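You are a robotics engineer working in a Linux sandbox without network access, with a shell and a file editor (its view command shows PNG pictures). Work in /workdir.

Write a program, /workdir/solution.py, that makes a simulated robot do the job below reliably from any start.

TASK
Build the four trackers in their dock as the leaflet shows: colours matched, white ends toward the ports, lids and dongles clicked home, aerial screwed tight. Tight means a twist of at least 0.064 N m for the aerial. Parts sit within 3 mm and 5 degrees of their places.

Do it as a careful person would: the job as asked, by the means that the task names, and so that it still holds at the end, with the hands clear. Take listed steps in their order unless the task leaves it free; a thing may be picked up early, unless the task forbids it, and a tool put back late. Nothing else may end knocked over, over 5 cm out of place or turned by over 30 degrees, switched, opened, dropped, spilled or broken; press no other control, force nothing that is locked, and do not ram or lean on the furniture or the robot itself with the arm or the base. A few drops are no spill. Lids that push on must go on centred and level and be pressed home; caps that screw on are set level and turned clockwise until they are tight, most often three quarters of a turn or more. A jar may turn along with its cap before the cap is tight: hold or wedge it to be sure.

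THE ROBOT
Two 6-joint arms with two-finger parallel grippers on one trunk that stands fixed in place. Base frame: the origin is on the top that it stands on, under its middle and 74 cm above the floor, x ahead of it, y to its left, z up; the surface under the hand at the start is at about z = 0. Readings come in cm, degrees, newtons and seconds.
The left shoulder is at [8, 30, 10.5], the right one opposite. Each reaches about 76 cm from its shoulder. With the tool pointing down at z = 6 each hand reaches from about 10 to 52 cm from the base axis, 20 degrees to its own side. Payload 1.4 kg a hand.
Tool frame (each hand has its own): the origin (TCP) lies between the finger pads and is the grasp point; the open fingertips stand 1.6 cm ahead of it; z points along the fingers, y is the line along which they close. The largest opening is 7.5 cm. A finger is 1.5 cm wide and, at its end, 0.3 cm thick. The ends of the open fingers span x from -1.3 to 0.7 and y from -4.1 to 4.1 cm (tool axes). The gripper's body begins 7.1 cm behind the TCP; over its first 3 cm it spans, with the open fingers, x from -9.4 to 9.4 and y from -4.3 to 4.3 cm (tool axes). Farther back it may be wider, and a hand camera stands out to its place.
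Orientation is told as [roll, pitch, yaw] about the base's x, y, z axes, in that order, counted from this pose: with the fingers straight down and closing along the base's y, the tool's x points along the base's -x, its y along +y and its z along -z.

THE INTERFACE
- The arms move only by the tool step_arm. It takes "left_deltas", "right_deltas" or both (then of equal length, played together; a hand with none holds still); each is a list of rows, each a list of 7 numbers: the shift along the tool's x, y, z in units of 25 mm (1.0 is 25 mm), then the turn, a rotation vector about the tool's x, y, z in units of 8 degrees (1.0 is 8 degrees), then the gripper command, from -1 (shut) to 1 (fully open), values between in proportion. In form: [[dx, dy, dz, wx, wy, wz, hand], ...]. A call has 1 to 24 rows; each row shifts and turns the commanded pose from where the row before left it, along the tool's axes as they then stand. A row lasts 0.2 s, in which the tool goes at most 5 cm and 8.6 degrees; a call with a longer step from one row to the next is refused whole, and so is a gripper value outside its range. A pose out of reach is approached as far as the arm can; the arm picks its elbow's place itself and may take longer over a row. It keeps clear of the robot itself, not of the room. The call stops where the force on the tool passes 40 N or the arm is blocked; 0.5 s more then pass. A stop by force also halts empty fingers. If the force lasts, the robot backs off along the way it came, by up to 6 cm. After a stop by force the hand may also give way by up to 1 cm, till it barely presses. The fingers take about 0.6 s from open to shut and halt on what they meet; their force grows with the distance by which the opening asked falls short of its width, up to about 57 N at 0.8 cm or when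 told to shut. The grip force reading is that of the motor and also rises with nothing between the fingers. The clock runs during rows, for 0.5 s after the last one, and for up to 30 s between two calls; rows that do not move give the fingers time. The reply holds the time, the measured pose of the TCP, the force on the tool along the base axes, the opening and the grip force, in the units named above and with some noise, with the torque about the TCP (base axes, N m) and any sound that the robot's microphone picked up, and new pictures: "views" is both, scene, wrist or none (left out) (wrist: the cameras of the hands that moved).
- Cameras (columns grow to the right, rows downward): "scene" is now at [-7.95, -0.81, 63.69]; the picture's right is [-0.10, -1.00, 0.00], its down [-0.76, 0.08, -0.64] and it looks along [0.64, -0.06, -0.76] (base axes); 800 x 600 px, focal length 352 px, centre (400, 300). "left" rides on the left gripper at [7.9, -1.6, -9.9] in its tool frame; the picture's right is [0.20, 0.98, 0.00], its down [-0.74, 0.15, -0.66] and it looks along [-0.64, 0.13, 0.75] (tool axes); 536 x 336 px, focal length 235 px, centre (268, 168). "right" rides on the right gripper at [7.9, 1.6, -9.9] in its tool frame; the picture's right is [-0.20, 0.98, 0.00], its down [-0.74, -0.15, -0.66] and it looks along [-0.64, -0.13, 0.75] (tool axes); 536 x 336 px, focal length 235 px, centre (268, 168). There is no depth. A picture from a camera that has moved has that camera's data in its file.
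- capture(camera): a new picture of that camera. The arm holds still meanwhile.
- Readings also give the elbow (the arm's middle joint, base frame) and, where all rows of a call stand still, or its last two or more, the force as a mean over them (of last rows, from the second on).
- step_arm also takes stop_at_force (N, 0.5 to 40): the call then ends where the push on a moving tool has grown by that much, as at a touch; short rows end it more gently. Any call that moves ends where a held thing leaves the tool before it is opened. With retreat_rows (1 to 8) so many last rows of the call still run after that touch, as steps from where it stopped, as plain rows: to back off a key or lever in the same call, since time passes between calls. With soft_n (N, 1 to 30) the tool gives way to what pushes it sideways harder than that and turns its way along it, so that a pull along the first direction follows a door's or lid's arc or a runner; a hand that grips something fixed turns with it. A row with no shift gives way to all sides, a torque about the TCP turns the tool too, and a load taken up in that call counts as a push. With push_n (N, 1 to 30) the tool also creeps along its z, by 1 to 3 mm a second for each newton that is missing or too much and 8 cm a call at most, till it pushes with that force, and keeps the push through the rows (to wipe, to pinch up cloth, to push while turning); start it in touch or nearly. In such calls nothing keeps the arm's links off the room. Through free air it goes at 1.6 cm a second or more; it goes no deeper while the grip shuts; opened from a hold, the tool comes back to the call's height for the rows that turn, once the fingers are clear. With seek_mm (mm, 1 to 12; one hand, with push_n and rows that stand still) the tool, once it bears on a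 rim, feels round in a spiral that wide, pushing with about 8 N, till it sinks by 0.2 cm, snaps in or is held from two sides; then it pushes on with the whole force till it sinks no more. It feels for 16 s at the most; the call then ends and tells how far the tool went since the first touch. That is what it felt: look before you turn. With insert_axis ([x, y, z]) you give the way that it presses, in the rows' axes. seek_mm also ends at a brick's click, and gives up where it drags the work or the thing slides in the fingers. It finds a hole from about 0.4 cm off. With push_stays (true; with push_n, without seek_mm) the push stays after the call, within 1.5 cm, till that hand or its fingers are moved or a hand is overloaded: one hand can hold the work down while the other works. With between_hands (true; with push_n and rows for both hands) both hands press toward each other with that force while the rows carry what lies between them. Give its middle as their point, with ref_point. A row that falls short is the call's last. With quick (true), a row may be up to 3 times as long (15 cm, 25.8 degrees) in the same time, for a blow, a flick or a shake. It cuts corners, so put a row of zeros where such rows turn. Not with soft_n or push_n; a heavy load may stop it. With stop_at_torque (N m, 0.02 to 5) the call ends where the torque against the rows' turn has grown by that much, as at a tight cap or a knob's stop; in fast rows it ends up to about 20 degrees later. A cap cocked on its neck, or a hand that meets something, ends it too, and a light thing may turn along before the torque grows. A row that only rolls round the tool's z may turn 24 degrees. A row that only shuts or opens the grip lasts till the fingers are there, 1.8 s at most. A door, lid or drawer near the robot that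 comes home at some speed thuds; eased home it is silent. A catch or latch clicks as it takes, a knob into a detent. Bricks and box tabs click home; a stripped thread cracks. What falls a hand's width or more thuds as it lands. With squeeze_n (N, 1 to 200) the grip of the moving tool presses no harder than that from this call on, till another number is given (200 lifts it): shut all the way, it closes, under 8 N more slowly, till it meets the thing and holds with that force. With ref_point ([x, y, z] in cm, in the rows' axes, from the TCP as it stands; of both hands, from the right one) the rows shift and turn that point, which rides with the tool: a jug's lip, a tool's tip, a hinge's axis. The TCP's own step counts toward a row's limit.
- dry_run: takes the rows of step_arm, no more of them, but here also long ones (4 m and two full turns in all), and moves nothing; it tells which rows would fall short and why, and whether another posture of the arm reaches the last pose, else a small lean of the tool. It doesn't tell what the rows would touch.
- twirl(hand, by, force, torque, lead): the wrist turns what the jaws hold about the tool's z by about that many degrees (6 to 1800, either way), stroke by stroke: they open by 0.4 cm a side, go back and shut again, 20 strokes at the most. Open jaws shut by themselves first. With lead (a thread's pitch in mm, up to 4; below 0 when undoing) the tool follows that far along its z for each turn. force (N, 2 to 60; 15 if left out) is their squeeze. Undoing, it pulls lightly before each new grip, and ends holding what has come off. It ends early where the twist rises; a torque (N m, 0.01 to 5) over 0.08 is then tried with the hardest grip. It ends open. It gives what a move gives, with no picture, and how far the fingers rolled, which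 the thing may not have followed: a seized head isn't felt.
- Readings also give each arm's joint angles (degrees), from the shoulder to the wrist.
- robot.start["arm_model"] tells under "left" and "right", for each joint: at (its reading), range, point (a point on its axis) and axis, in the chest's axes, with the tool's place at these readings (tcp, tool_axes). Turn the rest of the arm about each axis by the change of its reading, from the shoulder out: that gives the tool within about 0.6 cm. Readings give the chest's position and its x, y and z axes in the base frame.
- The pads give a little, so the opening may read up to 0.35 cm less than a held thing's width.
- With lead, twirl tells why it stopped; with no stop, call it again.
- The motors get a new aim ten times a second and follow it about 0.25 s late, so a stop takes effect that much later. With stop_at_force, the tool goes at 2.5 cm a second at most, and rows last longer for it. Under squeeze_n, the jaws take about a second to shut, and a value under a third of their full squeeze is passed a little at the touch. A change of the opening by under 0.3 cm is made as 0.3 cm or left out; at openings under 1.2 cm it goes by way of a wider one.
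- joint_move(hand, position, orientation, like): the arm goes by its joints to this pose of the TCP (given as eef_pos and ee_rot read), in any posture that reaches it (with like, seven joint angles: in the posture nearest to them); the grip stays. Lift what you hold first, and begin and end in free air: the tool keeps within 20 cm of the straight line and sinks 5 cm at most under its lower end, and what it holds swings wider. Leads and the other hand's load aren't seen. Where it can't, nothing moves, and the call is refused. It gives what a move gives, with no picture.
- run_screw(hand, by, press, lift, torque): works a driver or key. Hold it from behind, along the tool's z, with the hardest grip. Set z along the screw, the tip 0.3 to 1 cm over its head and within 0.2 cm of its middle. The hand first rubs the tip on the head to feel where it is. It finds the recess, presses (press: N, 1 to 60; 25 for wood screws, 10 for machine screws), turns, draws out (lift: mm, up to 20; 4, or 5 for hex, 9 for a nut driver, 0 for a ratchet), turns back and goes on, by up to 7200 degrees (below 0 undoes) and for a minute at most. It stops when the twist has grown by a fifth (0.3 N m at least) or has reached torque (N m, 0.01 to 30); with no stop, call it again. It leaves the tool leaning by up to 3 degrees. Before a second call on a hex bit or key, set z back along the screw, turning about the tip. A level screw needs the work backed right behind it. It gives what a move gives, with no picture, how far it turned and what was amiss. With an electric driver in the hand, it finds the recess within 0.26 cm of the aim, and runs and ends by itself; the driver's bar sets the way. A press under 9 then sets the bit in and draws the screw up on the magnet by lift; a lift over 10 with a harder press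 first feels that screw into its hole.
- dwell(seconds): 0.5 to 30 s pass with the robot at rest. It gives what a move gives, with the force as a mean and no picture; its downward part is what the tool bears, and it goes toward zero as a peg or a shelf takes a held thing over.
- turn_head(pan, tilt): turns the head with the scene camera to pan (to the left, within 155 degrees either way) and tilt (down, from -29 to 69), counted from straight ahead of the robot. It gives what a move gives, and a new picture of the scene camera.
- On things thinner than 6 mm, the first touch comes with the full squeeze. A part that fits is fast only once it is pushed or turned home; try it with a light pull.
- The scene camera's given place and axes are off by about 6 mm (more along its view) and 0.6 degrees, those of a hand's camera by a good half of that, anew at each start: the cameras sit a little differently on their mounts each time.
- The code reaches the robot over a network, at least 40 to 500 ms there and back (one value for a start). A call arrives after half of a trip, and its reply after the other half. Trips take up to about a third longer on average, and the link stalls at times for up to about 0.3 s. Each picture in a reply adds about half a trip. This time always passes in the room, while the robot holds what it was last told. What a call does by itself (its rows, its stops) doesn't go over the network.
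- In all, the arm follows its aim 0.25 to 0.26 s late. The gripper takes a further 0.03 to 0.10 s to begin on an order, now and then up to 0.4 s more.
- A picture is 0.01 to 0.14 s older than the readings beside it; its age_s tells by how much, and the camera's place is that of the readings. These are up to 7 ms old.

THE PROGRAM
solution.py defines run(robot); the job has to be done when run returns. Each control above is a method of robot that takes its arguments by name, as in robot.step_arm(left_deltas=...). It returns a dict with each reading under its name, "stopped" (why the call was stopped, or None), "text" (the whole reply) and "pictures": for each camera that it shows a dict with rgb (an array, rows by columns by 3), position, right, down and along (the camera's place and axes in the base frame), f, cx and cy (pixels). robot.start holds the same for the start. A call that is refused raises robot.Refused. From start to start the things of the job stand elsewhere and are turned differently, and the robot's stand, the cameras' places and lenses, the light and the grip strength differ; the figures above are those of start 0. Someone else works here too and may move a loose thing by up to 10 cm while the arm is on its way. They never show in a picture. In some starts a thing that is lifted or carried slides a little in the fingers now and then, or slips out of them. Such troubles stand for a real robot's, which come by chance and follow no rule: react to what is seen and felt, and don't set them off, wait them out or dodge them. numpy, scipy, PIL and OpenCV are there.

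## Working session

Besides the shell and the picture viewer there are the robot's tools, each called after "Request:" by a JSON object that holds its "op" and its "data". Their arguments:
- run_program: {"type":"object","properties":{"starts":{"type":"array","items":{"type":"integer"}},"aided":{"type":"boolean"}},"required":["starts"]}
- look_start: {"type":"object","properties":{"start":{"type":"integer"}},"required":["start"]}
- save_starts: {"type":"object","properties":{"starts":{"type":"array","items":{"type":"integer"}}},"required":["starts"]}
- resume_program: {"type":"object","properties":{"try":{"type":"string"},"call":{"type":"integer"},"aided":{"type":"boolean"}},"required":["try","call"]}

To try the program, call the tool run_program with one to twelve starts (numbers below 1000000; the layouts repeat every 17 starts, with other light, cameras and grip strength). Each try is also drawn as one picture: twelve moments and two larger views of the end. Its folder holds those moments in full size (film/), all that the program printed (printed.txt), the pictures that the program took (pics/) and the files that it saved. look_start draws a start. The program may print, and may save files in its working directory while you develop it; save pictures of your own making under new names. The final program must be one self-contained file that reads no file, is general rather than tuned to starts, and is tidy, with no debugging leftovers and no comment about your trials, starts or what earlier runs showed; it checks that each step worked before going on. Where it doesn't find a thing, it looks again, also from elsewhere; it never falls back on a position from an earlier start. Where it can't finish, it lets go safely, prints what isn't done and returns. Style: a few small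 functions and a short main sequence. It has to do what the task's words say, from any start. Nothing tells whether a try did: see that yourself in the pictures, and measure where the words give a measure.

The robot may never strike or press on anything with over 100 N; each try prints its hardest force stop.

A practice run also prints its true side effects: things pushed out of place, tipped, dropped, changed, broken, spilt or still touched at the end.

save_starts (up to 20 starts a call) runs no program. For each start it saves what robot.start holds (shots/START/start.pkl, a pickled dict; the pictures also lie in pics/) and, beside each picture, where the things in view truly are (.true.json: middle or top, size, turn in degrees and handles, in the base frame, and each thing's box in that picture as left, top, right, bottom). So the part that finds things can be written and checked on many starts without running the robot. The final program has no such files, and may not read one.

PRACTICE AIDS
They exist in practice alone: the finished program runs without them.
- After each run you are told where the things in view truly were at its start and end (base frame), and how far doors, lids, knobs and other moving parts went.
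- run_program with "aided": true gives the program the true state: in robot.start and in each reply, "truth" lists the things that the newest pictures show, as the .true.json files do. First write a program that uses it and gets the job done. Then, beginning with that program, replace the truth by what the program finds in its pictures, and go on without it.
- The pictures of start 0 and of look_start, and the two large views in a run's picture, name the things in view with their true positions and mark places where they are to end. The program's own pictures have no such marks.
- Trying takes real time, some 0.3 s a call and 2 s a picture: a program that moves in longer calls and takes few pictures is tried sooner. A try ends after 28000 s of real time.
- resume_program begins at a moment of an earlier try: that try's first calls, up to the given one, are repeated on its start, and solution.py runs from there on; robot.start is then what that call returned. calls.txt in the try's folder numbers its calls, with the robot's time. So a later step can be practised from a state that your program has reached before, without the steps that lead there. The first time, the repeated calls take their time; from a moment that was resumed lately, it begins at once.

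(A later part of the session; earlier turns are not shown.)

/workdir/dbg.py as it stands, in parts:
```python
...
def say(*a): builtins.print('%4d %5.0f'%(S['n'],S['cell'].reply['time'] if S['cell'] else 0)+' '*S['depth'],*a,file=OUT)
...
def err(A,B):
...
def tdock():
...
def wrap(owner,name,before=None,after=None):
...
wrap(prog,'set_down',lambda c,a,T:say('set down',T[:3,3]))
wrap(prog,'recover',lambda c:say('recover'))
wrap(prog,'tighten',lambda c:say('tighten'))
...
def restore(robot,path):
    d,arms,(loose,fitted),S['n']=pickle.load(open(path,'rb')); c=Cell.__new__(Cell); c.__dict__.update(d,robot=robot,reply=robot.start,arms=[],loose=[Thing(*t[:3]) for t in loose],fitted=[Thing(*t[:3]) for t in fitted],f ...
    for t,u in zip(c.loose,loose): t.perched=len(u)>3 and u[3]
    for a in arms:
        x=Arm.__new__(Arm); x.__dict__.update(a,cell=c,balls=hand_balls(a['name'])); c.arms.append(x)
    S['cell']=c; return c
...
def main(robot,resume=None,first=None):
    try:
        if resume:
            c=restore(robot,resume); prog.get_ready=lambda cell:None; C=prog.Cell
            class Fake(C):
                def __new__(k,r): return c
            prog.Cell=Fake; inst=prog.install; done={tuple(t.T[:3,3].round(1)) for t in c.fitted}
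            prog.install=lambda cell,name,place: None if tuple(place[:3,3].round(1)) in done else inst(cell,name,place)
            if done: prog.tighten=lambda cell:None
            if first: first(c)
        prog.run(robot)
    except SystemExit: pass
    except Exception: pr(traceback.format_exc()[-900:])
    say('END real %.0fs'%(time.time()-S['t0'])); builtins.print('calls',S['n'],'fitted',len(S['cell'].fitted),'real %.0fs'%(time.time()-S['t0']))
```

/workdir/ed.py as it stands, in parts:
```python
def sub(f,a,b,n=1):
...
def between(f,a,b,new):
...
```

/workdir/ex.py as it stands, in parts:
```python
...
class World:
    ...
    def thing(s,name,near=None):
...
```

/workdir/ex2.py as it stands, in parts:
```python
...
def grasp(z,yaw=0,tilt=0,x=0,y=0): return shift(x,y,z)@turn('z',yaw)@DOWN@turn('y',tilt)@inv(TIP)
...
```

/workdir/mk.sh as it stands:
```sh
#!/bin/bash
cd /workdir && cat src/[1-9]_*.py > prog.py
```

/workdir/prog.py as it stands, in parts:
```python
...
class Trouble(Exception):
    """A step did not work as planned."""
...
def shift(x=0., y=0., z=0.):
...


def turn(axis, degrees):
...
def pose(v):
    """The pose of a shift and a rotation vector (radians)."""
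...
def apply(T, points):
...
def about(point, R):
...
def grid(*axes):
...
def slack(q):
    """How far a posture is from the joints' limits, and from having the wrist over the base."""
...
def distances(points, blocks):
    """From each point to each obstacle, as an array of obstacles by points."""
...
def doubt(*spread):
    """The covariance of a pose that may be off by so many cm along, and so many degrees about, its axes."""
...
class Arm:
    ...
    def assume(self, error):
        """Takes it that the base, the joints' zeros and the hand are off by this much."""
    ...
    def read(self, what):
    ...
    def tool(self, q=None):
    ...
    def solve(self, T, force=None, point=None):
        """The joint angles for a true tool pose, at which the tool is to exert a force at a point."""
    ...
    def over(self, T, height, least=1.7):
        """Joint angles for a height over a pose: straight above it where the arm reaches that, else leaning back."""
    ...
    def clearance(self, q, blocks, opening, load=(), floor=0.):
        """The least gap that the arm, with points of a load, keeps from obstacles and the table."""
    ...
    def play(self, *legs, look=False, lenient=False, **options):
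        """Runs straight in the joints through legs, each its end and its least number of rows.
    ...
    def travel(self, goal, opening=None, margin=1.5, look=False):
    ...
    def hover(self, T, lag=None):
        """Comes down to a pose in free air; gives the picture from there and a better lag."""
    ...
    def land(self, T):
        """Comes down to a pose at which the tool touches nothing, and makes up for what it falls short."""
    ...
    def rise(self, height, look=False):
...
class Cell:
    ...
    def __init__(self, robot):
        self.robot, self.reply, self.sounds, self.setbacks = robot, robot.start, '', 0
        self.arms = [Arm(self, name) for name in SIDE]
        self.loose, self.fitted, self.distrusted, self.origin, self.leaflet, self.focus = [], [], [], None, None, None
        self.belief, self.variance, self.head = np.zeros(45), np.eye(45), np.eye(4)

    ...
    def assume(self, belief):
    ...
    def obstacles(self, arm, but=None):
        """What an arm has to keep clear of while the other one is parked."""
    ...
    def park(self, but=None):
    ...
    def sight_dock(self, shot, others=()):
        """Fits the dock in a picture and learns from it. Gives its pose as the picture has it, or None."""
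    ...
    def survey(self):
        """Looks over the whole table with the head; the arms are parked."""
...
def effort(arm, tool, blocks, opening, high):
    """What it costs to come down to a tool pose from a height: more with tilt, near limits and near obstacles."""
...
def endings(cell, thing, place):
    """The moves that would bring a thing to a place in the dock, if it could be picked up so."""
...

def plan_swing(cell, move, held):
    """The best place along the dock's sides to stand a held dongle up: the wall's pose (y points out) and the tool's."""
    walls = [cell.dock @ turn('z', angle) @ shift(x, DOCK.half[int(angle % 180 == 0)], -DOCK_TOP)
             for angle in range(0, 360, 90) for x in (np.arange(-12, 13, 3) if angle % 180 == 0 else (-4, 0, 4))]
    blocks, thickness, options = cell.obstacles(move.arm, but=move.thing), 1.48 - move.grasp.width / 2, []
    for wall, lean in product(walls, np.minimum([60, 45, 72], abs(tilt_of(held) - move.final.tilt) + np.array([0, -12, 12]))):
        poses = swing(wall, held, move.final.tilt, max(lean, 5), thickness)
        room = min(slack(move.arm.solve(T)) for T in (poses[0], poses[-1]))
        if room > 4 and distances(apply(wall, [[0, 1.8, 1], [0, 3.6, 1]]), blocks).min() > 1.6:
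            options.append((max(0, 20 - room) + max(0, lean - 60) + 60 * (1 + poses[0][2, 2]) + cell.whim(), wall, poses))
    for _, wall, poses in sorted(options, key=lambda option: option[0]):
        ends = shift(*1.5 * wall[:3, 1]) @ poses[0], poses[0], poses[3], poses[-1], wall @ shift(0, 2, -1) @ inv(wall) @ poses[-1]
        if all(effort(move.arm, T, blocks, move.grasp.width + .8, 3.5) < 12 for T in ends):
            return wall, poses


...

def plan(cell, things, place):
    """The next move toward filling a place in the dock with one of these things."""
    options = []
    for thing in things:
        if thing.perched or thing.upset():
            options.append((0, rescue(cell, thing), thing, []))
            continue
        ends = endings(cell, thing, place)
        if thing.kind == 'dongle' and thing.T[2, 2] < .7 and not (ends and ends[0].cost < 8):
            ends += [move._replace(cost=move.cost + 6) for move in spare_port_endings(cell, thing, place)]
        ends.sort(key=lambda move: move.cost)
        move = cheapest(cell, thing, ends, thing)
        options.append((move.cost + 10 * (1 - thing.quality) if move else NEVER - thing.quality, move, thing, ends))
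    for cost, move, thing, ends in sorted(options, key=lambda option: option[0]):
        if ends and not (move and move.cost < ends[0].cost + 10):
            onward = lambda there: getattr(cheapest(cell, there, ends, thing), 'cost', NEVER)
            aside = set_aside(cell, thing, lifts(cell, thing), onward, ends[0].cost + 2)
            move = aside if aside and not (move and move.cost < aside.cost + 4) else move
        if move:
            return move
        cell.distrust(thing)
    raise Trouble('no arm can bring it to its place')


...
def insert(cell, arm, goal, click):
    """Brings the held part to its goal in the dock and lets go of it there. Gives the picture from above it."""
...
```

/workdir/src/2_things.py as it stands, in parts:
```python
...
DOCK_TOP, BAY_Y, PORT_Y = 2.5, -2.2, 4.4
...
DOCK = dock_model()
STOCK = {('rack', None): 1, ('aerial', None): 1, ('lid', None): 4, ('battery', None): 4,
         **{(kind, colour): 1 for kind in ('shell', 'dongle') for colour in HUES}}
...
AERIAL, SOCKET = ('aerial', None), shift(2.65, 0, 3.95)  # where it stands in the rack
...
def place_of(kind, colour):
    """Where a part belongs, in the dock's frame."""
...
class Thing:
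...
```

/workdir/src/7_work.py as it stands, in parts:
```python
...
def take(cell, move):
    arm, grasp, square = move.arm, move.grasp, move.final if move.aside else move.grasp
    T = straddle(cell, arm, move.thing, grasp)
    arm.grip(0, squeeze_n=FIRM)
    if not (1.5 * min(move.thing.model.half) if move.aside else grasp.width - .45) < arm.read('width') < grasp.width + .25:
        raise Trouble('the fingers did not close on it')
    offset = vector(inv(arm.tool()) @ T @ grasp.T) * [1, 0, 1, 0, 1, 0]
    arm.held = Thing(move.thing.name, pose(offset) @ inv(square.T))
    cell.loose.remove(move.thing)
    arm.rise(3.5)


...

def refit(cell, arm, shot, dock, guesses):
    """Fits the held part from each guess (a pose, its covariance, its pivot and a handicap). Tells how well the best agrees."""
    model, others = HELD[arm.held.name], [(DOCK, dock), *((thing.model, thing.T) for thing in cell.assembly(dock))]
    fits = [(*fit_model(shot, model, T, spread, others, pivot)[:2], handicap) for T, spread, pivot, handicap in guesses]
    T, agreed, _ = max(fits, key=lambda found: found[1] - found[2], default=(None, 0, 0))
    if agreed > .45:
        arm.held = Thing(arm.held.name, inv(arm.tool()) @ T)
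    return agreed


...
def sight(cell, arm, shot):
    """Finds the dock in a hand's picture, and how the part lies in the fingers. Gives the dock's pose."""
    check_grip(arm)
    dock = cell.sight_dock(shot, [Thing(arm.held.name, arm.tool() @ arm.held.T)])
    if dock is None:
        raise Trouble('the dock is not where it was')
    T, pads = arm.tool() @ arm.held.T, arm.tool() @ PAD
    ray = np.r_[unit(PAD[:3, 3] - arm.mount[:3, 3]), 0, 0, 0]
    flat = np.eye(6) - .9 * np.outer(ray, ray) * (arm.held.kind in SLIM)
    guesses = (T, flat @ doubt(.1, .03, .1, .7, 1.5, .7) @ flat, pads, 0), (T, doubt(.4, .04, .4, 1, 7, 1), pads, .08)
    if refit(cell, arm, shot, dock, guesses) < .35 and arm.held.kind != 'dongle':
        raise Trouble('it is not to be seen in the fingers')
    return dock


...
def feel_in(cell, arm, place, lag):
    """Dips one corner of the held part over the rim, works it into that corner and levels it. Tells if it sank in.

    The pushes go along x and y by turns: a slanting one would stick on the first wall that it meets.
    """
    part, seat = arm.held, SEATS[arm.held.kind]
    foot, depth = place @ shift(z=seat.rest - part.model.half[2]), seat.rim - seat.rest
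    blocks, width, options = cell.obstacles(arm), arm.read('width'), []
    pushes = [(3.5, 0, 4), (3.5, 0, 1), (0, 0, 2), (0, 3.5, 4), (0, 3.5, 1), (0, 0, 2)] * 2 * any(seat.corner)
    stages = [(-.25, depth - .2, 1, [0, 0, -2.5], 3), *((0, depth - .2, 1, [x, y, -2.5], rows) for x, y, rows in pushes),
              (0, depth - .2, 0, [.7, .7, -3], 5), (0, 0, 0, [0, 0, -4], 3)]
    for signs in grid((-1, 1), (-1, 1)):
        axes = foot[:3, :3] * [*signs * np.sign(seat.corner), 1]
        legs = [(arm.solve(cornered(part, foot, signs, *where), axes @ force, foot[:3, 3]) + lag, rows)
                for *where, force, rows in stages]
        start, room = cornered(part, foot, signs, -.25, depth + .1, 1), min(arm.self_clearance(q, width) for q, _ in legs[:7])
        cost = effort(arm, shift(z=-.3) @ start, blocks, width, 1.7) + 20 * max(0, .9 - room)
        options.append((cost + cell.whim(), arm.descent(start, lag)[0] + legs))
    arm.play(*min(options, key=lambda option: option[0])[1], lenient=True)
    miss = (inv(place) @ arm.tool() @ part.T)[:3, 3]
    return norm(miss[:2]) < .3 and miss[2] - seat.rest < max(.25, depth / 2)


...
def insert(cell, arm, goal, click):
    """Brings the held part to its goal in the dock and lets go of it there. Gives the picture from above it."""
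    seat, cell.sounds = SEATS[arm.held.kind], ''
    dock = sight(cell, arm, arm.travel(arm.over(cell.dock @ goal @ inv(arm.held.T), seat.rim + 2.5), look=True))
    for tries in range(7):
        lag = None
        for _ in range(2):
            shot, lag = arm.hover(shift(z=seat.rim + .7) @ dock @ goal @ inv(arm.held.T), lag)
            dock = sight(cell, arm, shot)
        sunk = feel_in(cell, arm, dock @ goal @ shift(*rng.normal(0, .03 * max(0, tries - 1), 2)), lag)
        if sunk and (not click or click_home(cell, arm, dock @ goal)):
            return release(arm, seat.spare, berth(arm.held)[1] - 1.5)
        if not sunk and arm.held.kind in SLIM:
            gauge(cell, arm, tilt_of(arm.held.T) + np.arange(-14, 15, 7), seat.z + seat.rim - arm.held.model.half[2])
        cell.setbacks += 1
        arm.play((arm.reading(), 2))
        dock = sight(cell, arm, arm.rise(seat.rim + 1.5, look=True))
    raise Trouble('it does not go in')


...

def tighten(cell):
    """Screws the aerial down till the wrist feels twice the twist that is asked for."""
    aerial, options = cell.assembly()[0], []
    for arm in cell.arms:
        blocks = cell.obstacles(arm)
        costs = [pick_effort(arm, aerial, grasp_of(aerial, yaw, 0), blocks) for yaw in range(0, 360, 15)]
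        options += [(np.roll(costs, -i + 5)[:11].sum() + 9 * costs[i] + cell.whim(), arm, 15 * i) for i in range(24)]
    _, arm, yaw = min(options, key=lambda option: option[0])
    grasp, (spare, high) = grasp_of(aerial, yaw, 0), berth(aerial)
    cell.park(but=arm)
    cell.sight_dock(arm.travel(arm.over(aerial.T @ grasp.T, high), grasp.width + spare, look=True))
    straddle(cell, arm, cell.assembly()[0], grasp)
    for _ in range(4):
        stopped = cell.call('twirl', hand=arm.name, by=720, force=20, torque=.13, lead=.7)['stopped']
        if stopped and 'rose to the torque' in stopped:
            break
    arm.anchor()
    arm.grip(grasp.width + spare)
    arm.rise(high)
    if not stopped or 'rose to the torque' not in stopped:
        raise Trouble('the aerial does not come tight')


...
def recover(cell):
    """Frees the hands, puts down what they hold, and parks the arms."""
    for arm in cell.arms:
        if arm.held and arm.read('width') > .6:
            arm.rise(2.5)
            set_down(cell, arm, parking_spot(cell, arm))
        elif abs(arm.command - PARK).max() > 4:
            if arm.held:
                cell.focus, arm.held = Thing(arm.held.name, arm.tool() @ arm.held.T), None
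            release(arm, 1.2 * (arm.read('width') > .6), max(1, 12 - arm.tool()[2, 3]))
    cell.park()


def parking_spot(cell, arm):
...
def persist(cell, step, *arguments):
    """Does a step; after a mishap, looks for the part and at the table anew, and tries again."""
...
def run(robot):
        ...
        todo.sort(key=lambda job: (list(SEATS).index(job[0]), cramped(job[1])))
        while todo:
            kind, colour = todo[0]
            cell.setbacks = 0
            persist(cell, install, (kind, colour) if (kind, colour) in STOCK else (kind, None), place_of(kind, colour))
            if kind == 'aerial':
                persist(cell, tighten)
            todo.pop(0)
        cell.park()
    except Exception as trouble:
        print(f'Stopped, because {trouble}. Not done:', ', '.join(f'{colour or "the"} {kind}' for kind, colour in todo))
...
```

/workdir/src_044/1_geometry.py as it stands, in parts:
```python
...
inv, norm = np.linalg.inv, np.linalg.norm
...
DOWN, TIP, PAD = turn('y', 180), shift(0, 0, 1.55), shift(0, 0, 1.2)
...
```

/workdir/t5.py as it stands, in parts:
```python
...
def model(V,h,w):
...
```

```bash
cd /workdir; cat src/3_vision.py
```

```text
# ---------------------------------------------------------------- Fitting a model to a picture

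def tone(rgb):
    """Colour with its brightness played down, so that shading counts for less than paint."""
    return rgb - .6 * rgb.mean(-1, keepdims=True)


def tint(rgb):
    """Colour as saturation plus a little log brightness; the table's is zero."""
    light = rgb.mean(-1, keepdims=True)
    return (rgb - light) / (light + .12) + .25 * np.log(light + .05)


def sample(image, uv):
    if not uv.size:
        return np.zeros(uv.shape[:-1] + image.shape[2:])
    flat = uv.reshape(-1, uv.shape[-2], 2).astype(np.float32)
    return cv2.remap(image, flat, None, cv2.INTER_LINEAR).reshape(uv.shape[:-1] + image.shape[2:])


class Shot:
    """A picture, balanced on the table's colour, with its camera's pose and a mask of what the robot leaves free."""

    def __init__(self, picture, camera, hidden=()):
        self.camera, self.T = camera, camera()
        self.f, self.centre = picture['f'], np.array([picture['cx'], picture['cy']]) - .5
        rgb = picture['rgb'].astype(np.float32)
        self.free = np.zeros(rgb.shape[:2], np.float32)
        self.free[3:-3, 3:-3] = 1
        self.free = self.without(hidden)
        few = rgb[::4, ::4][self.free[::4, ::4] > 0]
        pale = few[few.min(1) >= min(.74, np.median(few.min(1) / (few.max(1) + 1))) * few.max(1)]
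        self.rgb = rgb / np.median(pale[pale.sum(1) >= np.percentile(pale.sum(1), 55)], 0)
        self.tone = tone(self.rgb)

    def pixels(self, points):
        p = apply(inv(self.T), points)
        return p[..., :2] / np.maximum(p[..., 2:], .5) * self.f + self.centre

    def rays(self, uv):
        return unit(np.c_[(uv - self.centre) / self.f, np.ones(len(uv))]) @ self.T[:3, :3].T

    def shows(self, points):
        """The share of these points that is in view."""
        return np.mean(sample(self.free, self.pixels(points)[None])[0] * (apply(inv(self.T), points)[:, 2] > 1))

    def without(self, bodies):
        """The free mask, less the hulls of these sets of points."""
        free = self.free.copy()
        for points in bodies:
            points = points[apply(inv(self.T), points)[:, 2] > .5]
            if len(points):
                hull = cv2.convexHull(self.pixels(points).round().astype(np.int32))
                cv2.fillConvexPoly(free, hull, 0)
                cv2.polylines(free, [hull], True, 0, 5)
        return free


def render(scene, eye, rays):
    depth, colour = np.full(len(rays), 1e5), np.ones((len(rays), 3))
    for model, T in scene:
        d, c = model.cast(T, eye, rays)
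        colour[d < depth], depth = c[d < depth], np.minimum(d, depth)
    return depth, colour


def expected_edges(shot, model, T, others):
    """The model's points that should show as edges, their normals in the picture, and the steps in tone there."""
    eye, points = shot.T[:3, 3], apply(T, model.points)
    uv = shot.pixels(points)
    keep = sample(shot.free, uv[None])[0] > .99
    uv, points = uv[keep], points[keep]
    across = unit(shot.pixels(points + .01 * model.tangents[keep] @ T[:3, :3].T) - uv)[:, ::-1] * [1, -1]
    offsets = np.array([-1.4, -.05, .05, 1.4])[:, None, None]
    depth, colour = render([(model, T), *others], eye, shot.rays((uv + offsets * across).reshape(-1, 2)))
    depth, colour = depth.reshape(4, len(uv)), tone(colour).reshape(4, len(uv), 3)
    step = colour[2] - colour[1]
    size = norm(step, axis=1)
    good = ((abs(depth[1:3].min(0) - norm(points - eye, axis=1)) < .08) & (size > .19)
            & (norm(colour[3] - colour[0] - step, axis=1) < .3 * size))
    return points[good], across[good], step[good]


def find_edges(shot, uv, across, step, reach):
    """Looks across each expected edge for its step; gives where that lies, and whether it was found."""
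    s = np.arange(-reach - 1.25, reach + 1.26, .25)
    line = uv[:, None] + s[:, None] * across[:, None]
    profile = sum(sample(shot.tone, line + k * across[:, None, ::-1] * [1, -1]) for k in (-1, 0, 1)) / 3
    change, s, size = profile[:, 8:] - profile[:, :-8], s[4:-4], norm(step, axis=1)
    rise = (change * unit(step)[:, None]).sum(2)
    merit = np.minimum(rise, size[:, None]) + .1 * rise - .5 * np.sqrt(np.maximum((change ** 2).sum(2) - rise ** 2, 0))
    peak = (rise[:, 1:-1] >= rise[:, 2:]) & (rise[:, 1:-1] > rise[:, :-2]) & (sample(shot.free, line)[:, 5:-5] > .99)
    k, i = np.arange(len(uv)), np.where(peak, merit[:, 1:-1] * (1 - .4 * (s[1:-1] / reach) ** 2), -1).argmax(1) + 1
    window = np.clip(i[:, None] + np.arange(-4, 5), 0, len(s) - 1)
    weight = np.maximum(rise[k[:, None], window] - .6 * rise[k, i][:, None], 1e-9)
    offset = (weight * s[window]).sum(1) / weight.sum(1)
    return uv + offset[:, None] * across, peak[k, i - 1] & (merit[k, i] > .02 + .12 * size)


def doubt(*spread):
    """The covariance of a pose that may be off by so many cm along, and so many degrees about, its axes."""
    return np.diag(np.r_[spread[:3], np.radians(spread[3:])] ** 2)


def sweep(shot, edges, pivot, covariance):
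    """Tries many random moves about a pivot, ever finer; gives the pivot's pose that meets the edges best."""
    points, across, step = (a[::1 + len(a) // 150] for a in edges)
    points, root, best = apply(inv(pivot), points), np.linalg.cholesky(covariance), np.zeros(6)
    for scale, gap, count in ((1.2, 3.5, 2000), (.35, 2.2, 700), (.12, 1.5, 300)):
        draws = np.vstack([best, best + scale * rng.normal(size=(count, 6))])
        moves = draws @ root.T
        moved = points @ Rotation.from_rotvec(moves[:, 3:]).as_matrix().transpose(0, 2, 1) + moves[:, None, :3]
        uv = shot.pixels(apply(pivot, moved))
        change = sample(shot.tone, uv + gap * across) - sample(shot.tone, uv - gap * across)
        merit = np.maximum(1 - norm(change - .85 * step, axis=2) / norm(step, axis=1), 0) * sample(shot.free, uv)
        best = draws[(merit.mean(1) - .002 * (draws ** 2).sum(1)).argmax()]
    return pivot @ pose(root @ best)


def fit(shot, edges_at, T, covariance, pivot=None):
    """Fits a pose near T to the edges in a picture. The covariance is that of the pivot, a frame fixed to it.

    Gives the pose, the share of edges that agree, and the information about the pivot's pose.
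    """
    prior = shift(*T[:3, 3]) if pivot is None else pivot
    pivot, offset, firmness = prior, inv(prior) @ T, inv(covariance)
    for reach in (0, 3.5, 2, 1.5):
        edges = edges_at(pivot @ offset)
        if len(edges[0]) < 6:
            return T, 0., np.zeros((6, 6))
        if not reach:
            pivot = sweep(shot, edges, pivot, covariance)
            continue
        points, across = apply(inv(pivot), edges[0]), edges[1]
        target, found = find_edges(shot, shot.pixels(edges[0]), across, edges[2], reach)
        for scale in np.geomspace(reach / 2, max(.4, reach / 6), 5):
            to_camera = inv(shot.T) @ pivot
            p = apply(to_camera, points)
            miss = ((shot.pixels(apply(pivot, points)) - target) * across).sum(1)
            pull = np.c_[across, -(across * p[:, :2]).sum(1) / p[:, 2]] * shot.f / p[:, 2:] @ to_camera[:3, :3]
            J = np.c_[pull, np.cross(points, pull)]
            weight = found / (1 + (miss / scale) ** 2) ** 2 / (2 * scale) ** 2
            information = J.T * weight @ J
            gradient = J.T @ (weight * miss) + firmness @ vector(inv(prior) @ pivot)
            pivot = pivot @ pose(-np.linalg.solve(information + firmness, gradient))
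    return pivot @ offset, np.mean(found & (abs(miss) < .8)), information


def fit_model(shot, model, T, covariance, others=(), pivot=None):
    return fit(shot, lambda T: expected_edges(shot, model, T, others), T, covariance, pivot)


def resemblance(seen, colour, strictness=1):
    """From 1 down to 0. Pale colours are told by their tinge, since a shadow changes their brightness."""
    light = np.array([seen.mean(), colour.mean()]) + .1
    tinge = (np.array([seen, colour]) + .1) / light[:, None] - 1
    off = strictness * norm(tinge[0] - tinge[1]) / (.03 + .04 / light[1] + .4 * norm(tinge[1]))
    return 1 / (1 + off ** 2 + (np.log(light[0] / light[1]) / .6) ** 2)


def likeness(shot, model, T):
    """How well the colours of a model's upper faces agree with the picture; small marks count for more than their area."""
    above, eye = T[:3, 3] + [0, 0, 1000], shot.T[:3, 3]
    rays = unit(grid(*[np.linspace(-1, 1, 41) * norm(model.half)] * 2, [-1000]))
    depth, colour = model.cast(T, above, rays)
    patches = np.float32(colour.sum(1) * (depth < 1e5)).reshape(41, 41)
    inner = (cv2.morphologyEx(patches, cv2.MORPH_GRADIENT, np.ones((3, 3))).ravel() == 0) & (depth < 1e5)
    points, colour = above + rays[inner] * depth[inner, None], colour[inner]
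    uv = shot.pixels(points)[None]
    free = sample(shot.free, uv)[0] > .99
    shown = free & (abs(model.cast(T, eye, unit(points - eye))[0] - norm(points - eye, axis=1)) < .05)
    seen, patches = sample(shot.rgb, uv)[0], [shown & (colour == c).all(1) for c in np.unique(colour[shown], axis=0)]
    marks = [resemblance(np.median(seen[patch], 0), colour[patch][0]) for patch in patches]
    return np.average(marks, weights=np.sqrt(np.sum(patches, 1))) * min(1, .3 + free.mean()) if marks else 0.


def merits(shot, model, poses, others=()):
    """How well each of several poses explains the patches of a picture in which they differ."""
    corners = np.vstack([shot.pixels(apply(T, CORNERS * model.half)) for T in poses])
    uv = grid(*np.linspace(corners.min(0) - 5, corners.max(0) + 5, 60).T)
    uv, area = uv[sample(shot.free, uv[None])[0] > .99], np.prod(uv[61] - uv[0])
    seen, merit = sample(shot.rgb, uv[None])[0], np.zeros(len(poses))
    colours = np.stack([render([(model, T), *others], shot.T[:3, 3], shot.rays(uv))[1] for T in poses], 1)
    bare = (colours == 1).all((1, 2)) & (seen.min(1) > .75 * seen.max(1))
    table = np.median(seen[bare], 0) if bare.any() else 1
    for patch in np.unique(colours, axis=0):
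        here = seen[(colours == patch).all((1, 2))]
        typical = np.median(here, 0) / table
        marks = np.log([resemblance(typical, colour, 2.2) for colour in patch])
        marks -= 8 * np.minimum(norm(tint(typical) - tint(patch), axis=1), .6) ** 2
        merit += marks * len(here) / (len(here) + 40 / area)
    return merit


def recognise(shot, name, T, covariance, others=()):
    """Fits a thing near T, and finds out which way round it lies."""
    model = MODELS[name]
    T, agreed, _ = fit_model(shot, model, T, covariance, others)
    poses = [T @ twin for twin in twins(name[0])]
    merit = merits(shot, model, poses, others) if agreed and len(poses) > 1 else [0]
    if max(merit) > merit[0] + .3:
        T, agreed, _ = fit_model(shot, model, poses[np.argmax(merit)], doubt(.15, .15, .12, .7, .7, 3), others)
    return Thing(name, T, np.sqrt(agreed) * likeness(shot, model, T))


def right_way_up(shot, model, T):
    """Only a part's top bears print: above 0 if the face in view agrees with that, below 0 if not, 0 if neither shows."""
    facing = unit(shot.T[:3, 3] - T[:3, 3]) @ T[:3, 2]
    points = apply(T, grid(np.linspace(-.9, .9, 19), np.linspace(-1.1, .5, 17), [np.sign(facing) * model.half[2]]))
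    contrast = np.log(sample(shot.rgb, shot.pixels(points)[None])[0].mean(1) + .1).std()
    return facing * (min(contrast, .24) - .12) * (abs(facing) > .35 and shot.shows(points) > .95)


def camera_mount(picture, name):
    """The hand camera's pose on the tool, from the outline of the open fingers."""
    shot = Shot(picture, shift)
    lines = [(1, 2, .1, .9, 8), (2, 3, .1, .55, 8), (4, 0, .3, .7, 3), (5, 4, .4, .94, 12), (0, 1, .5, .5, 1)]
    points, tangents = np.array([((FINGER[a] + t * (FINGER[b] - FINGER[a]) + [0, 3.75, 0]) * [1, s, 1],
                                  (FINGER[b] - FINGER[a]) * [s, 1, s])
                                 for s in (-1, 1) for a, b, *span in lines for t in np.linspace(*span)]).transpose(1, 0, 2)

    def edges_at(T):
        across = unit(shot.pixels(apply(T, points + .01 * tangents)) - shot.pixels(apply(T, points)))[:, ::-1] * [1, -1]
        return apply(T, points), across, np.full((len(points), 3), .25)
    T, quality, _ = fit(shot, edges_at, inv(MOUNT[name]), doubt(.2, .2, .45, .18, .18, .18), np.eye(4))
    return inv(T), quality


# ---------------------------------------------------------------- Finding things anywhere in a picture

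CELL = .2
PLAN = np.stack(np.meshgrid(np.arange(-26, 82, CELL), np.arange(-86, 86, CELL), [0.], indexing='ij'), -1)[:, :, 0]
PALETTE = {**HUES, 'wood': WOOD, 'dark': (.3, .3, .33), 'table': (1, 1, 1), 'shade': (.72, .72, .72), 'tan': (1, .88, .7)}
BARE = list(PALETTE).index('table')  # this colour and those after it are the table's


class PlanView:
    """A picture laid flat on a level plane, with each cell named after the nearest colour of the palette."""

    def __init__(self, shot, height, hidden=(), region=True):
        self.shot, self.points = shot, PLAN + [0, 0, height]
        uv, ahead = shot.pixels(self.points), (self.points - shot.T[:3, 3]) @ shot.T[:3, 2] > 1
        self.free = (sample(shot.without(hidden), uv) > .99) & ahead & region
        self.tint, self.label = np.zeros(PLAN.shape, np.float32), np.full(PLAN.shape[:2], -1)
        self.tint[self.free] = seen = tint(sample(shot.rgb, uv)[self.free])
        shades = tint(np.array(list(PALETTE.values())))
        self.label[self.free] = ((shades ** 2).sum(1) - 2 * seen @ shades.T).argmin(1)

    def blobs(self, colour, least, most):
        """The cells of each patch of a colour whose area lies between these bounds."""
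        mask = cv2.morphologyEx(np.uint8(self.label == list(PALETTE).index(colour)), cv2.MORPH_OPEN, np.ones((2, 2)))
        _, index, stats, _ = cv2.connectedComponentsWithStats(cv2.morphologyEx(mask, cv2.MORPH_CLOSE, np.ones((3, 3))))
        return [np.argwhere(index[i:i + h, j:j + w] == n) + [i, j]
                for n, (j, i, w, h, area) in enumerate(stats) if n and least < area * CELL ** 2 < most]

    def draw(self, model, T, border=1):
        """How a model would show: the first cell of its window, which cells it covers, and their tints."""
        eye, corners = self.shot.T[:3, 3], apply(T, CORNERS * model.half)
        flat = eye + (corners - eye) * ((self.points[0, 0, 2] - eye[2]) / np.minimum(corners[:, 2:] - eye[2], -3))
        cells = np.clip((flat - PLAN[0, 0])[:, :2] / CELL, border, np.array(PLAN.shape[:2]) - border - 2).astype(int)
        first, last = cells.min(0) - border, cells.max(0) + border + 2
        points = self.points[first[0]:last[0], first[1]:last[1]]
        depth, colour = model.cast(T, eye, unit(points.reshape(-1, 3) - eye))
        covered = (depth < 1e5).reshape(points.shape[:2])
        return first, covered, tint(colour * .9).reshape(points.shape) * covered[..., None]

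    def window(self, first, size):
        return slice(first[0], first[0] + size[0]), slice(first[1], first[1] + size[1])

    def background(self, window):
        bare = self.tint[window][self.label[window] >= BARE]
        return np.median(bare, 0) if len(bare) else np.zeros(3)

    def match(self, model, T, cells):
        """Slides a model over a patch: gives how much of the picture it explains at best, and its pose there."""
        first, covered, tints = self.draw(model, T)
        play = np.maximum((np.ptp(cells, axis=0) - covered.shape) // 2, 0) + 9
        start = np.maximum(first - play, 0)
        window = self.window(start, covered.shape + 2 * play)
        picture = np.dstack([self.tint[window] - self.background(window), np.ones_like(self.free[window])])
        template = np.dstack([2 * tints, -(tints ** 2).sum(2)])
        gain = cv2.matchTemplate(np.float32(picture * self.free[window][..., None]), np.float32(template), cv2.TM_CCORR)
        best = np.unravel_index(gain.argmax(), gain.shape)
        return gain.max(), shift(*(start + best - first) * CELL) @ T

    def erase(self, model, T):
        first, covered, _ = self.draw(model, T, 3)
        window, near = self.window(first, covered.shape), cv2.dilate(np.uint8(covered), np.ones((5, 5))) > 0
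        self.free[window][near], self.label[window][near] = False, -1


def explain(view, cells, names, tumbled):
    """The thing, out of these, that explains a patch best."""
    eye, middle = view.shot.T[:3, 3], view.points[tuple(cells.T)].mean(0)
    found = []
    for name in names:
        for unusual, rest in enumerate(resting_poses(name)[:None if tumbled else 1]):
            place = eye + (middle - eye) * (rest[2, 3] - eye[2]) / (middle[2] - eye[2])
            yaws = range(0, {'rack': 360, 'aerial': 1 if rest[2, 2] > .9 else 360}.get(name[0], 180), 18)
            tries = [view.match(MODELS[name], shift(*place[:2]) @ turn('z', yaw) @ rest, cells) for yaw in yaws]
            found.append((*max(tries, key=lambda t: t[0]), name, unusual))
    best = max(gain for gain, *_ in found)
    things = [(recognise(view.shot, name, T, doubt(.25, .25, .12, .7, .7, 5)), unusual)
              for gain, T, name, unusual in found if gain > .85 * best]
    return max(things, key=lambda pair: pair[0].quality - .15 * bool(pair[1]), default=[None])[0]


def find_things(view, known=(), tumbled=False):
    """The loose things on the table, other than the known ones."""
    for thing in known:
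        view.erase(thing.model, thing.T)
    searches = [('wood', 12, 110, [('rack', None)])]
    searches += [(colour, 7, 60, [('shell', colour), ('dongle', colour)]) for colour in HUES]
    searches += [('dark', 4, 110, [('lid', None), ('battery', None), ('aerial', None)])] * 2
    searches += [(colour, 1.5, 14, [('dongle', colour)]) for colour in HUES]
    things, tried = [], set()
    for colour, least, most, names in searches:
        for cells in view.blobs(colour, least, most):
            if (key := (*cells[0], len(cells))) not in tried and view.free[tuple(cells.T)].mean() > .6:
                tried.add(key)
                thing = explain(view, cells, names, tumbled)
                if thing and thing.quality > .45:
                    things.append(thing)
                    view.erase(thing.model, thing.T)
    return things


def find_dock(shot):
    """Takes each coloured patch for one of the dock's marks, at every heading. Gives a pose and its merit."""
    view = PlanView(shot, DOCK_TOP)
    marks = {colour: [(x, -5.9), (x - 1.425, PORT_Y), (x + 1.425, PORT_Y)] for colour, x in BAYS.items()}
    probes = [(p, HUES[colour]) for colour in BAYS for p in marks[colour] + [(BAYS[colour] + s, -5.9) for s in (-1.4, 1.4)]]
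    probes += [(p, GREY) for p in product((-13.6, -7, 0, 7, 13.6), (-5.7, 2))]
    points, wanted = np.array([p for p, _ in probes]), tint(np.array([c for _, c in probes]))
    turns = np.array([turn('z', yaw)[:2, :2].T for yaw in np.arange(0, 360, 1.5)])
    best = np.eye(4), 0.
    for colour in BAYS:
        for cells, mark in product(view.blobs(colour, .6, 8), marks[colour]):
            middle = PLAN[tuple(cells.T)].mean(0)[:2]
            seen = sample(view.tint, (((points - mark) @ turns + middle - PLAN[0, 0, :2]) / CELL)[..., ::-1])
            merit = np.exp(-(norm(seen - wanted, axis=2) / .4) ** 2).mean(1)
            if merit.max() > best[1]:
                best = shift(*middle, DOCK_TOP) @ turn('z', 1.5 * merit.argmax()) @ shift(*-np.array(mark)), merit.max()
    return best


def find_leaflet(shot):
    """Searches for the leaflet's pattern of ink. Gives the pose of its foot (y points away) and its merit."""
    light = cv2.GaussianBlur(np.log(shot.rgb.mean(2) + .1), (0, 0), 2.5)
    points = apply(BOARD, np.pad(np.vstack([INK, PAPER]), ((0, 0), (0, 1))))
    pattern = unit(np.r_[np.full(len(INK), -1 / len(INK)), np.full(len(PAPER), 1 / len(PAPER))])
    tries = grid(np.arange(14, 68, 1.5), np.arange(-48, 48, 1.5), np.arange(-156, -23, 4))
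    for step in (.5, .15, 0):
        merit = np.zeros(len(tries))
        for yaw in np.unique(tries[:, 2]):
            these = tries[:, 2] == yaw
            uv = shot.pixels(apply(turn('z', yaw), points) + (tries[these] * [1, 1, 0])[:, None])
            seen, free = sample(light, uv), sample(shot.free, uv)
            seen = (seen - (seen * free).sum(1, keepdims=True) / (free.sum(1, keepdims=True) + 1e-6)) * free
            merit[these] = seen @ pattern / np.hypot(norm(seen, axis=1), .4)
        best = tries[merit.argmax()]
        tries = best + grid(*[range(-5, 6)] * 3) * [step, step, 2.5 * step]
    return shift(*best[:2]) @ turn('z', best[2]), merit.max()


# ---------------------------------------------------------------- Finding a fallen part, however it lies

FACES = np.array([np.eye(4), DOWN, *(turn(axis, angle) for axis in 'yx' for angle in (90, -90))])


def skin(model):
    """Points spread over a model's faces, the same with its hollows filled in, their outward areas and their tints."""
    step, patches = np.sqrt(model.half @ np.roll(model.half, 1)) / 5, []
    filled = Model(model.half, *(prism for prism in model.prisms if prism.kind == 'solid'))
    for R in FACES:
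        half = abs(R[:2, :3]) @ model.half
        counts = np.ceil(2 * half / step)
        rays = unit(grid(*[(2 * np.arange(n) + 1 - n) / n * h for n, h in zip(counts, half)], [-1000]))
        (depth, colour), (outer, _) = (body.cast(R, [0, 0, 1000], rays) for body in (model, filled))
        points = [apply(inv(R), [0, 0, 1000] + rays * d[:, None]) for d in (depth, outer)]
        areas = np.tile(R[2, :3] * np.prod(2 * half / counts), (len(rays), 1))
        patches.append(np.array([*points, areas, tint(.9 * colour)])[:, depth < 1e5])
    return np.hstack(patches)


class Evidence:
    """Tells how much of what a known scene leaves unexplained in a picture a part would explain."""

    def __init__(self, shot, scene, tints):
        self.shot, seen = shot, tint(shot.rgb[::2, ::2])
        depth, colour = render(scene, shot.T[:3, 3], shot.rays(2 * grid(*map(range, seen.shape[:2]))[:, ::-1]))
        misfit = lambda tints: np.minimum(norm(seen - tints, axis=2), .4) ** 2
        unexplained = misfit(tint(.9 * colour).reshape(seen.shape))
        too_wide = cv2.morphologyEx(np.uint8(unexplained > .1), cv2.MORPH_OPEN, np.ones((55, 55)))  # the floor, for one
        tints, self.which = np.unique(tints, axis=0, return_inverse=True)
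        self.gains = np.float32(np.hstack([(unexplained - misfit(t)) * shot.free[::2, ::2] * (1 - too_wide) for t in tints]))
        self.depth = np.float32(depth.reshape(seen.shape[:2]))

    def gain(self, points, areas):
        sights, uv = points - self.shot.T[:3, 3], self.shot.pixels(points) / 2
        distance, inside = norm(sights, axis=2), abs(2 * uv[..., 0] / self.depth.shape[1] - 1) < 1
        area = np.maximum(-(areas * sights).sum(2), 0) / distance * inside * (distance < sample(self.depth, uv) + .5)
        return (sample(self.gains, uv + np.outer(self.which, [self.depth.shape[1], 0])) * area).sum(1)


def search_pose(shots, scene, model, near):
    """Climbs by random steps, from many poses resting on the scene around a point, to the one that explains the pictures best."""
    points, outer, areas, tints = skin(model)
    views, rays = [Evidence(shot, scene, tints) for shot in shots], unit(grid(*[np.arange(-22, 22, .25)] * 2, [-1000]))
    relief = np.maximum(1000 + rays[:, 2] * render(scene, near + [0, 0, 1000], rays)[0], 0)
    relief = cv2.erode(np.float32(relief).reshape(176, 176).T, np.ones((3, 3)))

    def merit(rotations, places):
        """A pose is lifted out of the scene; floating and leaning count against it, the more with nothing to lean on."""
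        turned, hull, facing = (vectors @ rotations.transpose(0, 2, 1) for vectors in (points, outer, areas))
        ground = sample(relief, 4 * (1.3 * turned + (places - near + 22)[:, None])[..., :2]).max(1) < .1
        rest = (sample(relief, 4 * (turned + (places - near + 22)[:, None])[..., :2]) - turned[..., 2]).max(1)
        places[:, 2] = np.maximum(places[:, 2], rest)
        gain = sum(view.gain(hull + places[:, None], facing) for view in views)
        lean = np.minimum(np.arccos(abs(rotations[:, 2]).max(1).clip(0, 1)) / .1, 1)
        return gain * (1 - (.01 + .15 * ground) * lean - .04 * np.minimum(places[:, 2] - rest, 2))

    def yawed(faces):
        return Rotation.from_rotvec(np.outer(rng.uniform(0, 2 * np.pi, len(faces)), [0, 0, 1])).as_matrix() @ FACES[faces, :3, :3]

    places, chains = near + grid(*[np.arange(-15, 15.1, .5)] * 2, [0]), np.arange(120)
    places = places[np.argsort(-merit(yawed(rng.integers(0, 6, len(places))), places))[rng.integers(0, 40, len(chains))]]
    rotations = yawed(chains % 6)
    for scale in np.geomspace(1, .04, 50):
        steps = scale * rng.normal(size=(len(chains), 12, 6)) * [.8, .8, .8, .3, .3, .5] * (np.arange(12) > 0)[:, None]
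        steps[..., 3:5] *= (chains >= 36)[:, None, None]  # the first chains stay level
        turns = Rotation.from_rotvec(steps[..., 3:].reshape(-1, 3)).as_matrix().reshape(-1, 12, 3, 3)
        rotations, places = (turns @ rotations[:, None]).reshape(-1, 3, 3), (places[:, None] + steps[..., :3]).reshape(-1, 3)
        gains = merit(rotations, places).reshape(-1, 12)
        kept = np.argsort(-gains.max(1))[:int(20 + 200 * scale)]
        best = 12 * kept + gains[kept].argmax(1)
        rotations, places, chains = rotations[best], places[best], chains[kept]
    return frame(places[0], *rotations[0].T[1:]), gains.max() / len(shots) / np.prod(model.half) ** (2 / 3)


def fallen(shots, scene, name, near):
    """The part of this name that lies somewhere around a point on the table, if the pictures show it."""
    model = MODELS[name]
    T, merit = search_pose(shots, scene, model, near)
    poses = [T @ twin for twin in twins(name[0])]
    T = poses[sum(merits(shot, model, poses, scene) for shot in shots).argmax()]
    if name[0] in PRINTED and sum(right_way_up(shot, model, T) for shot in shots) < 0:
        T = T @ DOWN
    if name == AERIAL and T[2, 2] < .7:
        T = frame(T[:3, 3], unit(np.cross([0, 0, 1], T[:3, 2])), T[:3, 2])
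    thing, standing = Thing(name, T, .7), name[0] in SLIM and T[2, 2] > .98
    level = thing.levelled()
    lying = T @ inv(level)
    thing.perched = not standing and (lying[2, 2] < .99 or T[2, 3] > level[2, 3] + .4)
    if not thing.perched:
        thing.T = shift(*T[:2, 3], lying[2, 3] * standing) @ turn('z', yaw_of(lying)) @ level
    agreed = max(fit_model(shot, model, thing.T, doubt(.3, .3, .2, 2, 2, 3), scene)[1] for shot in shots)
    return thing if merit > .1 and agreed > .5 else None
```

```bash
cd /workdir; cat > e1.py <<'EOF'
from ed import *
sub(W,"max(.25, depth / 2)","max(.2, depth / 2)")
sub(W,"""    if not (1.5 * min(move.thing.model.half) if move.aside else grasp.width - .45) < arm.read('width') < grasp.width + .25:
""","""    least = 1.5 * min(move.thing.model.half) if move.aside else grasp.width - .2
    if not least < arm.read('width') < grasp.width + .25:
""")
sub(W,"""    if refit(cell, arm, shot, dock, guesses) < .35 and arm.held.kind != 'dongle':
        raise Trouble('it is not to be seen in the fingers')
    return dock
""","""    agreed = refit(cell, arm, shot, dock, guesses)
    if agreed < .5 and arm.held.kind == 'dongle':
        turned = [about(pads[:3, 3], pose([0, 0, 0, *np.radians(angle) * pads[:3, 1]])) @ T for angle in range(-48, 49, 8)]
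        refit(cell, arm, shot, dock, [(T, doubt(.3, .04, .3, 1, 5, 1), pads, 0) for T in turned], max(.55, agreed + .15))
    elif agreed < .35:
        raise Trouble('it is not to be seen in the fingers')
    return dock
""")
sub(W,"def refit(cell, arm, shot, dock, guesses):","def refit(cell, arm, shot, dock, guesses, enough=.45):")
sub(W,"    if agreed > .45:\n        arm.held","    if agreed > enough:\n        arm.held")
sub(W,"""        lag = None
        for _ in range(2):
            shot, lag = arm.hover(""","""        lag = None
        for _ in range(2):
            q = arm.solve(shift(z=seat.rest) @ dock @ goal @ inv(arm.held.T))
            if slack(q) < 0 or arm.clearance(q, cell.obstacles(arm), arm.read('width')) < -.3:
                raise Trouble('it has turned in the fingers')
            shot, lag = arm.hover(""")
# walls
sub(P,"""def plan_swing(cell, move, held):
    \"\"\"The best place along the dock's sides to stand a held dongle up: the wall's pose (y points out) and the tool's.\"\"\"
    walls = [cell.dock @ turn('z', angle) @ shift(x, DOCK.half[int(angle % 180 == 0)], -DOCK_TOP)
             for angle in range(0, 360, 90) for x in (np.arange(-12, 13, 3) if angle % 180 == 0 else (-4, 0, 4))]
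""","""def wall_of(dock, angle):
    \"\"\"The foot of the middle of one of the dock's sides; y points out.\"\"\"
    return dock @ turn('z', angle) @ shift(0, DOCK.half[int(angle % 180 == 0)], -DOCK_TOP)


def plan_swing(cell, move, held):
    \"\"\"The best place along the dock's sides to stand a held dongle up: the wall's pose and the tool's.\"\"\"
    walls = [wall_of(cell.dock, angle) @ shift(x) for angle in range(0, 360, 90)
             for x in (np.arange(-12, 13, 3) if angle % 180 == 0 else (-4, 0, 4))]
""")
sub(P,"def plan(cell, things, place):","""def awkwardness(cell, jobs):
    \"\"\"What it would cost to fill these places in the dock, picking aside.\"\"\"
    return sum(min([40] + [move.cost for move in endings(cell, Thing(name, cell.dock @ place), place)]) for name, place in jobs)


def plan_slide(cell, jobs):
    \"\"\"The best way to push the dock 3 cm along, if that eases these jobs: an arm, its pose and the direction.\"\"\"
    home, options = cell.dock, [(awkwardness(cell, jobs) - 8, None)]
    for angle in range(0, 360, 90):
        wall, front = wall_of(home, angle), wall_of(home, angle + 180)
        way, breadth = front[:3, 1], DOCK.half[int(angle % 180 != 0)]
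        ahead = apply(front, grid(np.linspace(-breadth, breadth, 30), [2, 3, 4], [1]))
        pushes = [(arm, wall @ shift(0, 1.5, .9) @ turn('z', yaw) @ DOWN @ turn('y', tilt) @ inv(TIP))
                  for arm, yaw, tilt in product(cell.arms, range(0, 360, 30), (0, -16, 16))]
        costs = np.array([effort(arm, T, cell.obstacles(arm), 0, 4) for arm, T in pushes])
        if distances(ahead, cell.obstacles(cell.arms[0])).min() > .6:
            cell.dock = shift(*3 * way) @ home
            costs += [effort(arm, shift(*3 * way) @ T, cell.obstacles(arm), 0, 4) for arm, T in pushes]
            options.append((costs.min() + awkwardness(cell, jobs), (*pushes[costs.argmin()], way)))
            cell.dock = home
    return min(options, key=lambda option: option[0])[1]


def plan(cell, things, place):""")
sub(W,"def tighten(cell):","""def make_room(cell, jobs):
    \"\"\"Slides the dock a little, once at the most, if the next place in it is too near the robot for a hand.\"\"\"
    slide = not cell.slid and awkwardness(cell, jobs[:1]) > 15 and plan_slide(cell, jobs)
    if not slide:
        return
    (arm, T, way), force, gone = slide, 6, 0
    cell.park(but=arm)
    arm.travel(arm.over(T, 4), 0)
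    arm.land(T)
    cell.slid = True
    while gone < 3.7 and force < 28:
        arm.play((arm.solve(shift(*(gone + .4) * way) @ T, force * way, apply(T, TIP[:3, 3])), 3), lenient=True)
        before, gone = gone, (arm.tool() @ TIP - T @ TIP)[:3, 3] @ way
        force += 1.5 * (gone < before + .15)
    cell.origin = shift(*max(0, gone - 1.1) * way) @ cell.origin
    cell.variance[:3, :3] += np.diag([.05, .05, 1])
    cell.assume(cell.belief)
    arm.play((arm.solve(shift(*(gone - 1) * way) @ T), 3))
    cell.sight_dock(arm.rise(6, look=True))
    cell.park()
    cell.survey()


def tighten(cell):""")
sub(C,"self.robot, self.reply, self.sounds, self.setbacks = robot, robot.start, '', 0","self.robot, self.reply, self.sounds, self.setbacks, self.slid = robot, robot.start, '', 0, False")
between(W,"        while todo:\n","        cell.park()\n    except Exception as trouble:\n        print(f'Stopped","""        while todo:
            jobs = [(job if job in STOCK else (job[0], None), place_of(*job)) for job in todo]
            cell.setbacks = 0
            persist(cell, make_room, jobs)
            persist(cell, install, *jobs[0])
            if todo[0] == AERIAL:
                persist(cell, tighten)
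            todo.pop(0)
""")
EOF
python3 e1.py; cat ed.py; tail -28 src/7_work.py
```

```text
def sub(f,a,b,n=1):
    s=open('/workdir/src/'+f).read(); assert s.count(a)>=1,(f,a); assert n!=1 or s.count(a)==1,(f,a,s.count(a)); open('/workdir/src/'+f,'w').write(s.replace(a,b))
def between(f,a,b,new):
    s=open('/workdir/src/'+f).read(); i=s.index(a); j=s.index(b,i) if b else len(s); open('/workdir/src/'+f,'w').write(s[:i]+new+s[j:])
G,TH,V,A,C,P,W='1_geometry.py','2_things.py','3_vision.py','4_arm.py','5_cell.py','6_plan.py','7_work.py'
        persist(cell, Cell.calibrate, arm)
    cell.park()
    cell.survey()
    persist(cell, Cell.take_stock)


def run(robot):
    cell = Cell(robot)
    todo = [AERIAL, *product(('shell', 'battery', 'lid', 'dongle'), BAYS)]
    try:
        get_ready(cell)
        cramped = lambda colour: norm(abs(apply(cell.dock, [BAYS.get(colour, 0), PORT_Y, 0])[:2] - [6, 0]) - [0, 30])
        todo.sort(key=lambda job: (list(SEATS).index(job[0]), cramped(job[1])))
        while todo:
            jobs = [(job if job in STOCK else (job[0], None), place_of(*job)) for job in todo]
            cell.setbacks = 0
            persist(cell, make_room, jobs)
            persist(cell, install, *jobs[0])
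            if todo[0] == AERIAL:
                persist(cell, tighten)
            todo.pop(0)
        cell.park()
    except Exception as trouble:
        print(f'Stopped, because {trouble}. Not done:', ', '.join(f'{colour or "the"} {kind}' for kind, colour in todo))
        try:
            recover(cell)
        except Exception as trouble:
            print(f'The arms stay where they are, because {trouble}.')
```

```bash
cd /workdir; python3 - <<'EOF'
s=open('dbg.py').read()
s=s.replace("focus=None,distrusted=[])","focus=None,distrusted=[],slid=d.get('slid',False))")
s=s.replace("wrap(prog,'recover',","""wrap(prog,'plan_slide',lambda c,j:time.time(),lambda r,x,c,j:say('SLIDE plan %.0fs'%(time.time()-x),'awk %.1f'%awkwardness(c,j[:1]),r and (r[0].name,r[1][:3,3],r[2])))
wrap(prog,'make_room',lambda c,j:(c.slid,c.dock,tdock()),lambda r,x,c,j:c.slid!=x[0] and say('SLID est',err(x[1],c.dock),'true',err(x[2],tdock()) if x[2] is not None else ''))
wrap(prog,'recover',""")
s=s.replace("            if done: prog.tighten","            room=prog.make_room; prog.make_room=lambda cell,jobs: None if tuple(jobs[0][1][:3,3].round(1)) in done else room(cell,jobs)\n            if done: prog.tighten")
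open('dbg.py','w').write(s)
EOF
./mk.sh; cat > solution.py <<'EOF'
import sys
sys.path.insert(0, '/workdir')
import dbg
dbg.VERB, dbg.KEEP = True, True
def run(robot):
    dbg.main(robot,'/workdir/runs/046_start234/ck/258.pkl')
EOF
python3 -c "import prog"
```

```text
(no output)
```

Request:
{"op": "resume_program", "data": {"try": "046_start234", "call": 258, "aided": true}}

```text
start 234: the program ran to its end; ended at 2262 s after 593 calls; force stops 1, the hardest at 40 N; side effects: none; picture: runs/049_start234/film.png
truly, at the start (base frame, cm): charging dock middle [17.9, -14.5, 1.8], turned -180.0 degrees; red tracker shell middle [25.7, -3.4, 1.0], turned -92.0 degrees; battery middle [46.8, 16.3, 0.8], turned 40.0 degrees; yellow tracker shell middle [47.4, 27.9, 1.0], turned 61.0 degrees; battery middle [25.6, 11.3, 0.8], turned 93.0 degrees; green tracker shell middle [14.2, 14.2, 1.0], turned 98.0 degrees; battery middle [29.0, 4.1, 0.8], turned 167.0 degrees; blue tracker shell middle [52.1, 8.6, 1.0], turned 91.0 degrees; battery middle [43.6, -15.2, 0.8], turned -89.0 degrees; tracker lid middle [47.5, -62.3, 0.7], turned 58.0 degrees; red dongle middle [44.2, -29.0, 0.6], turned -83.0 degrees; tracker lid middle [31.5, -31.3, 0.7], turned -177.0 degrees; yellow dongle middle [24.6, -58.0, 0.6], turned -120.0 degrees; tracker lid middle [45.0, -21.7, 0.7], turned -81.0 degrees; green dongle middle [47.9, -48.4, 0.6], turned 117.0 degrees; tracker lid middle [32.0, -47.0, 0.7], turned -65.0 degrees
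truly, at the end (base frame, cm): charging dock middle [17.9, -14.5, 1.8], turned -180.0 degrees; red tracker shell middle [28.3, -12.3, 3.0], turned -180.0 degrees; yellow tracker shell middle [21.3, -12.3, 3.0], turned -180.0 degrees; green tracker shell middle [14.4, -12.3, 3.0], turned -180.0 degrees; blue tracker shell middle [7.3, -12.4, 3.0], turned -180.0 degrees; tracker lid middle [28.3, -12.3, 4.3], turned -180.0 degrees; red dongle middle [44.2, -29.0, 0.6], turned -83.0 degrees; tracker lid middle [14.4, -12.3, 4.3], turned 0.0 degrees; tracker lid middle [21.3, -12.3, 4.3], turned 0.0 degrees; tracker lid middle [7.3, -12.4, 4.3], turned 1.0 degrees; blue dongle middle [30.6, -0.4, 0.6], turned 63.0 degrees; leaflet middle [62.0, -22.4, 13.3], turned -89.0 degrees
318 Trying again: the right arm stopped: out of reach.
377 Trying again: a_refit() takes 7 positional arguments but 8 were given.
404 Trying again: it has slipped from the fingers.
471 Trying again: a_refit() takes 7 positional arguments but 8 were given.
586 Trying again: it does not go in.
613 Trying again: a_refit() takes 7 positional arguments but 8 were given.
655 Trying again: a_refit() takes 7 positional arguments but 8 were given.
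720 Trying again: a_refit() takes 7 positional arguments but 8 were given.
828 Trying again: the right arm stopped: out of reach.
847 Stopped, because it is not under the hand. Not done: blue dongle, green dongle, yellow dongle, red dongle
calls 851 fitted 13 real 924s
```

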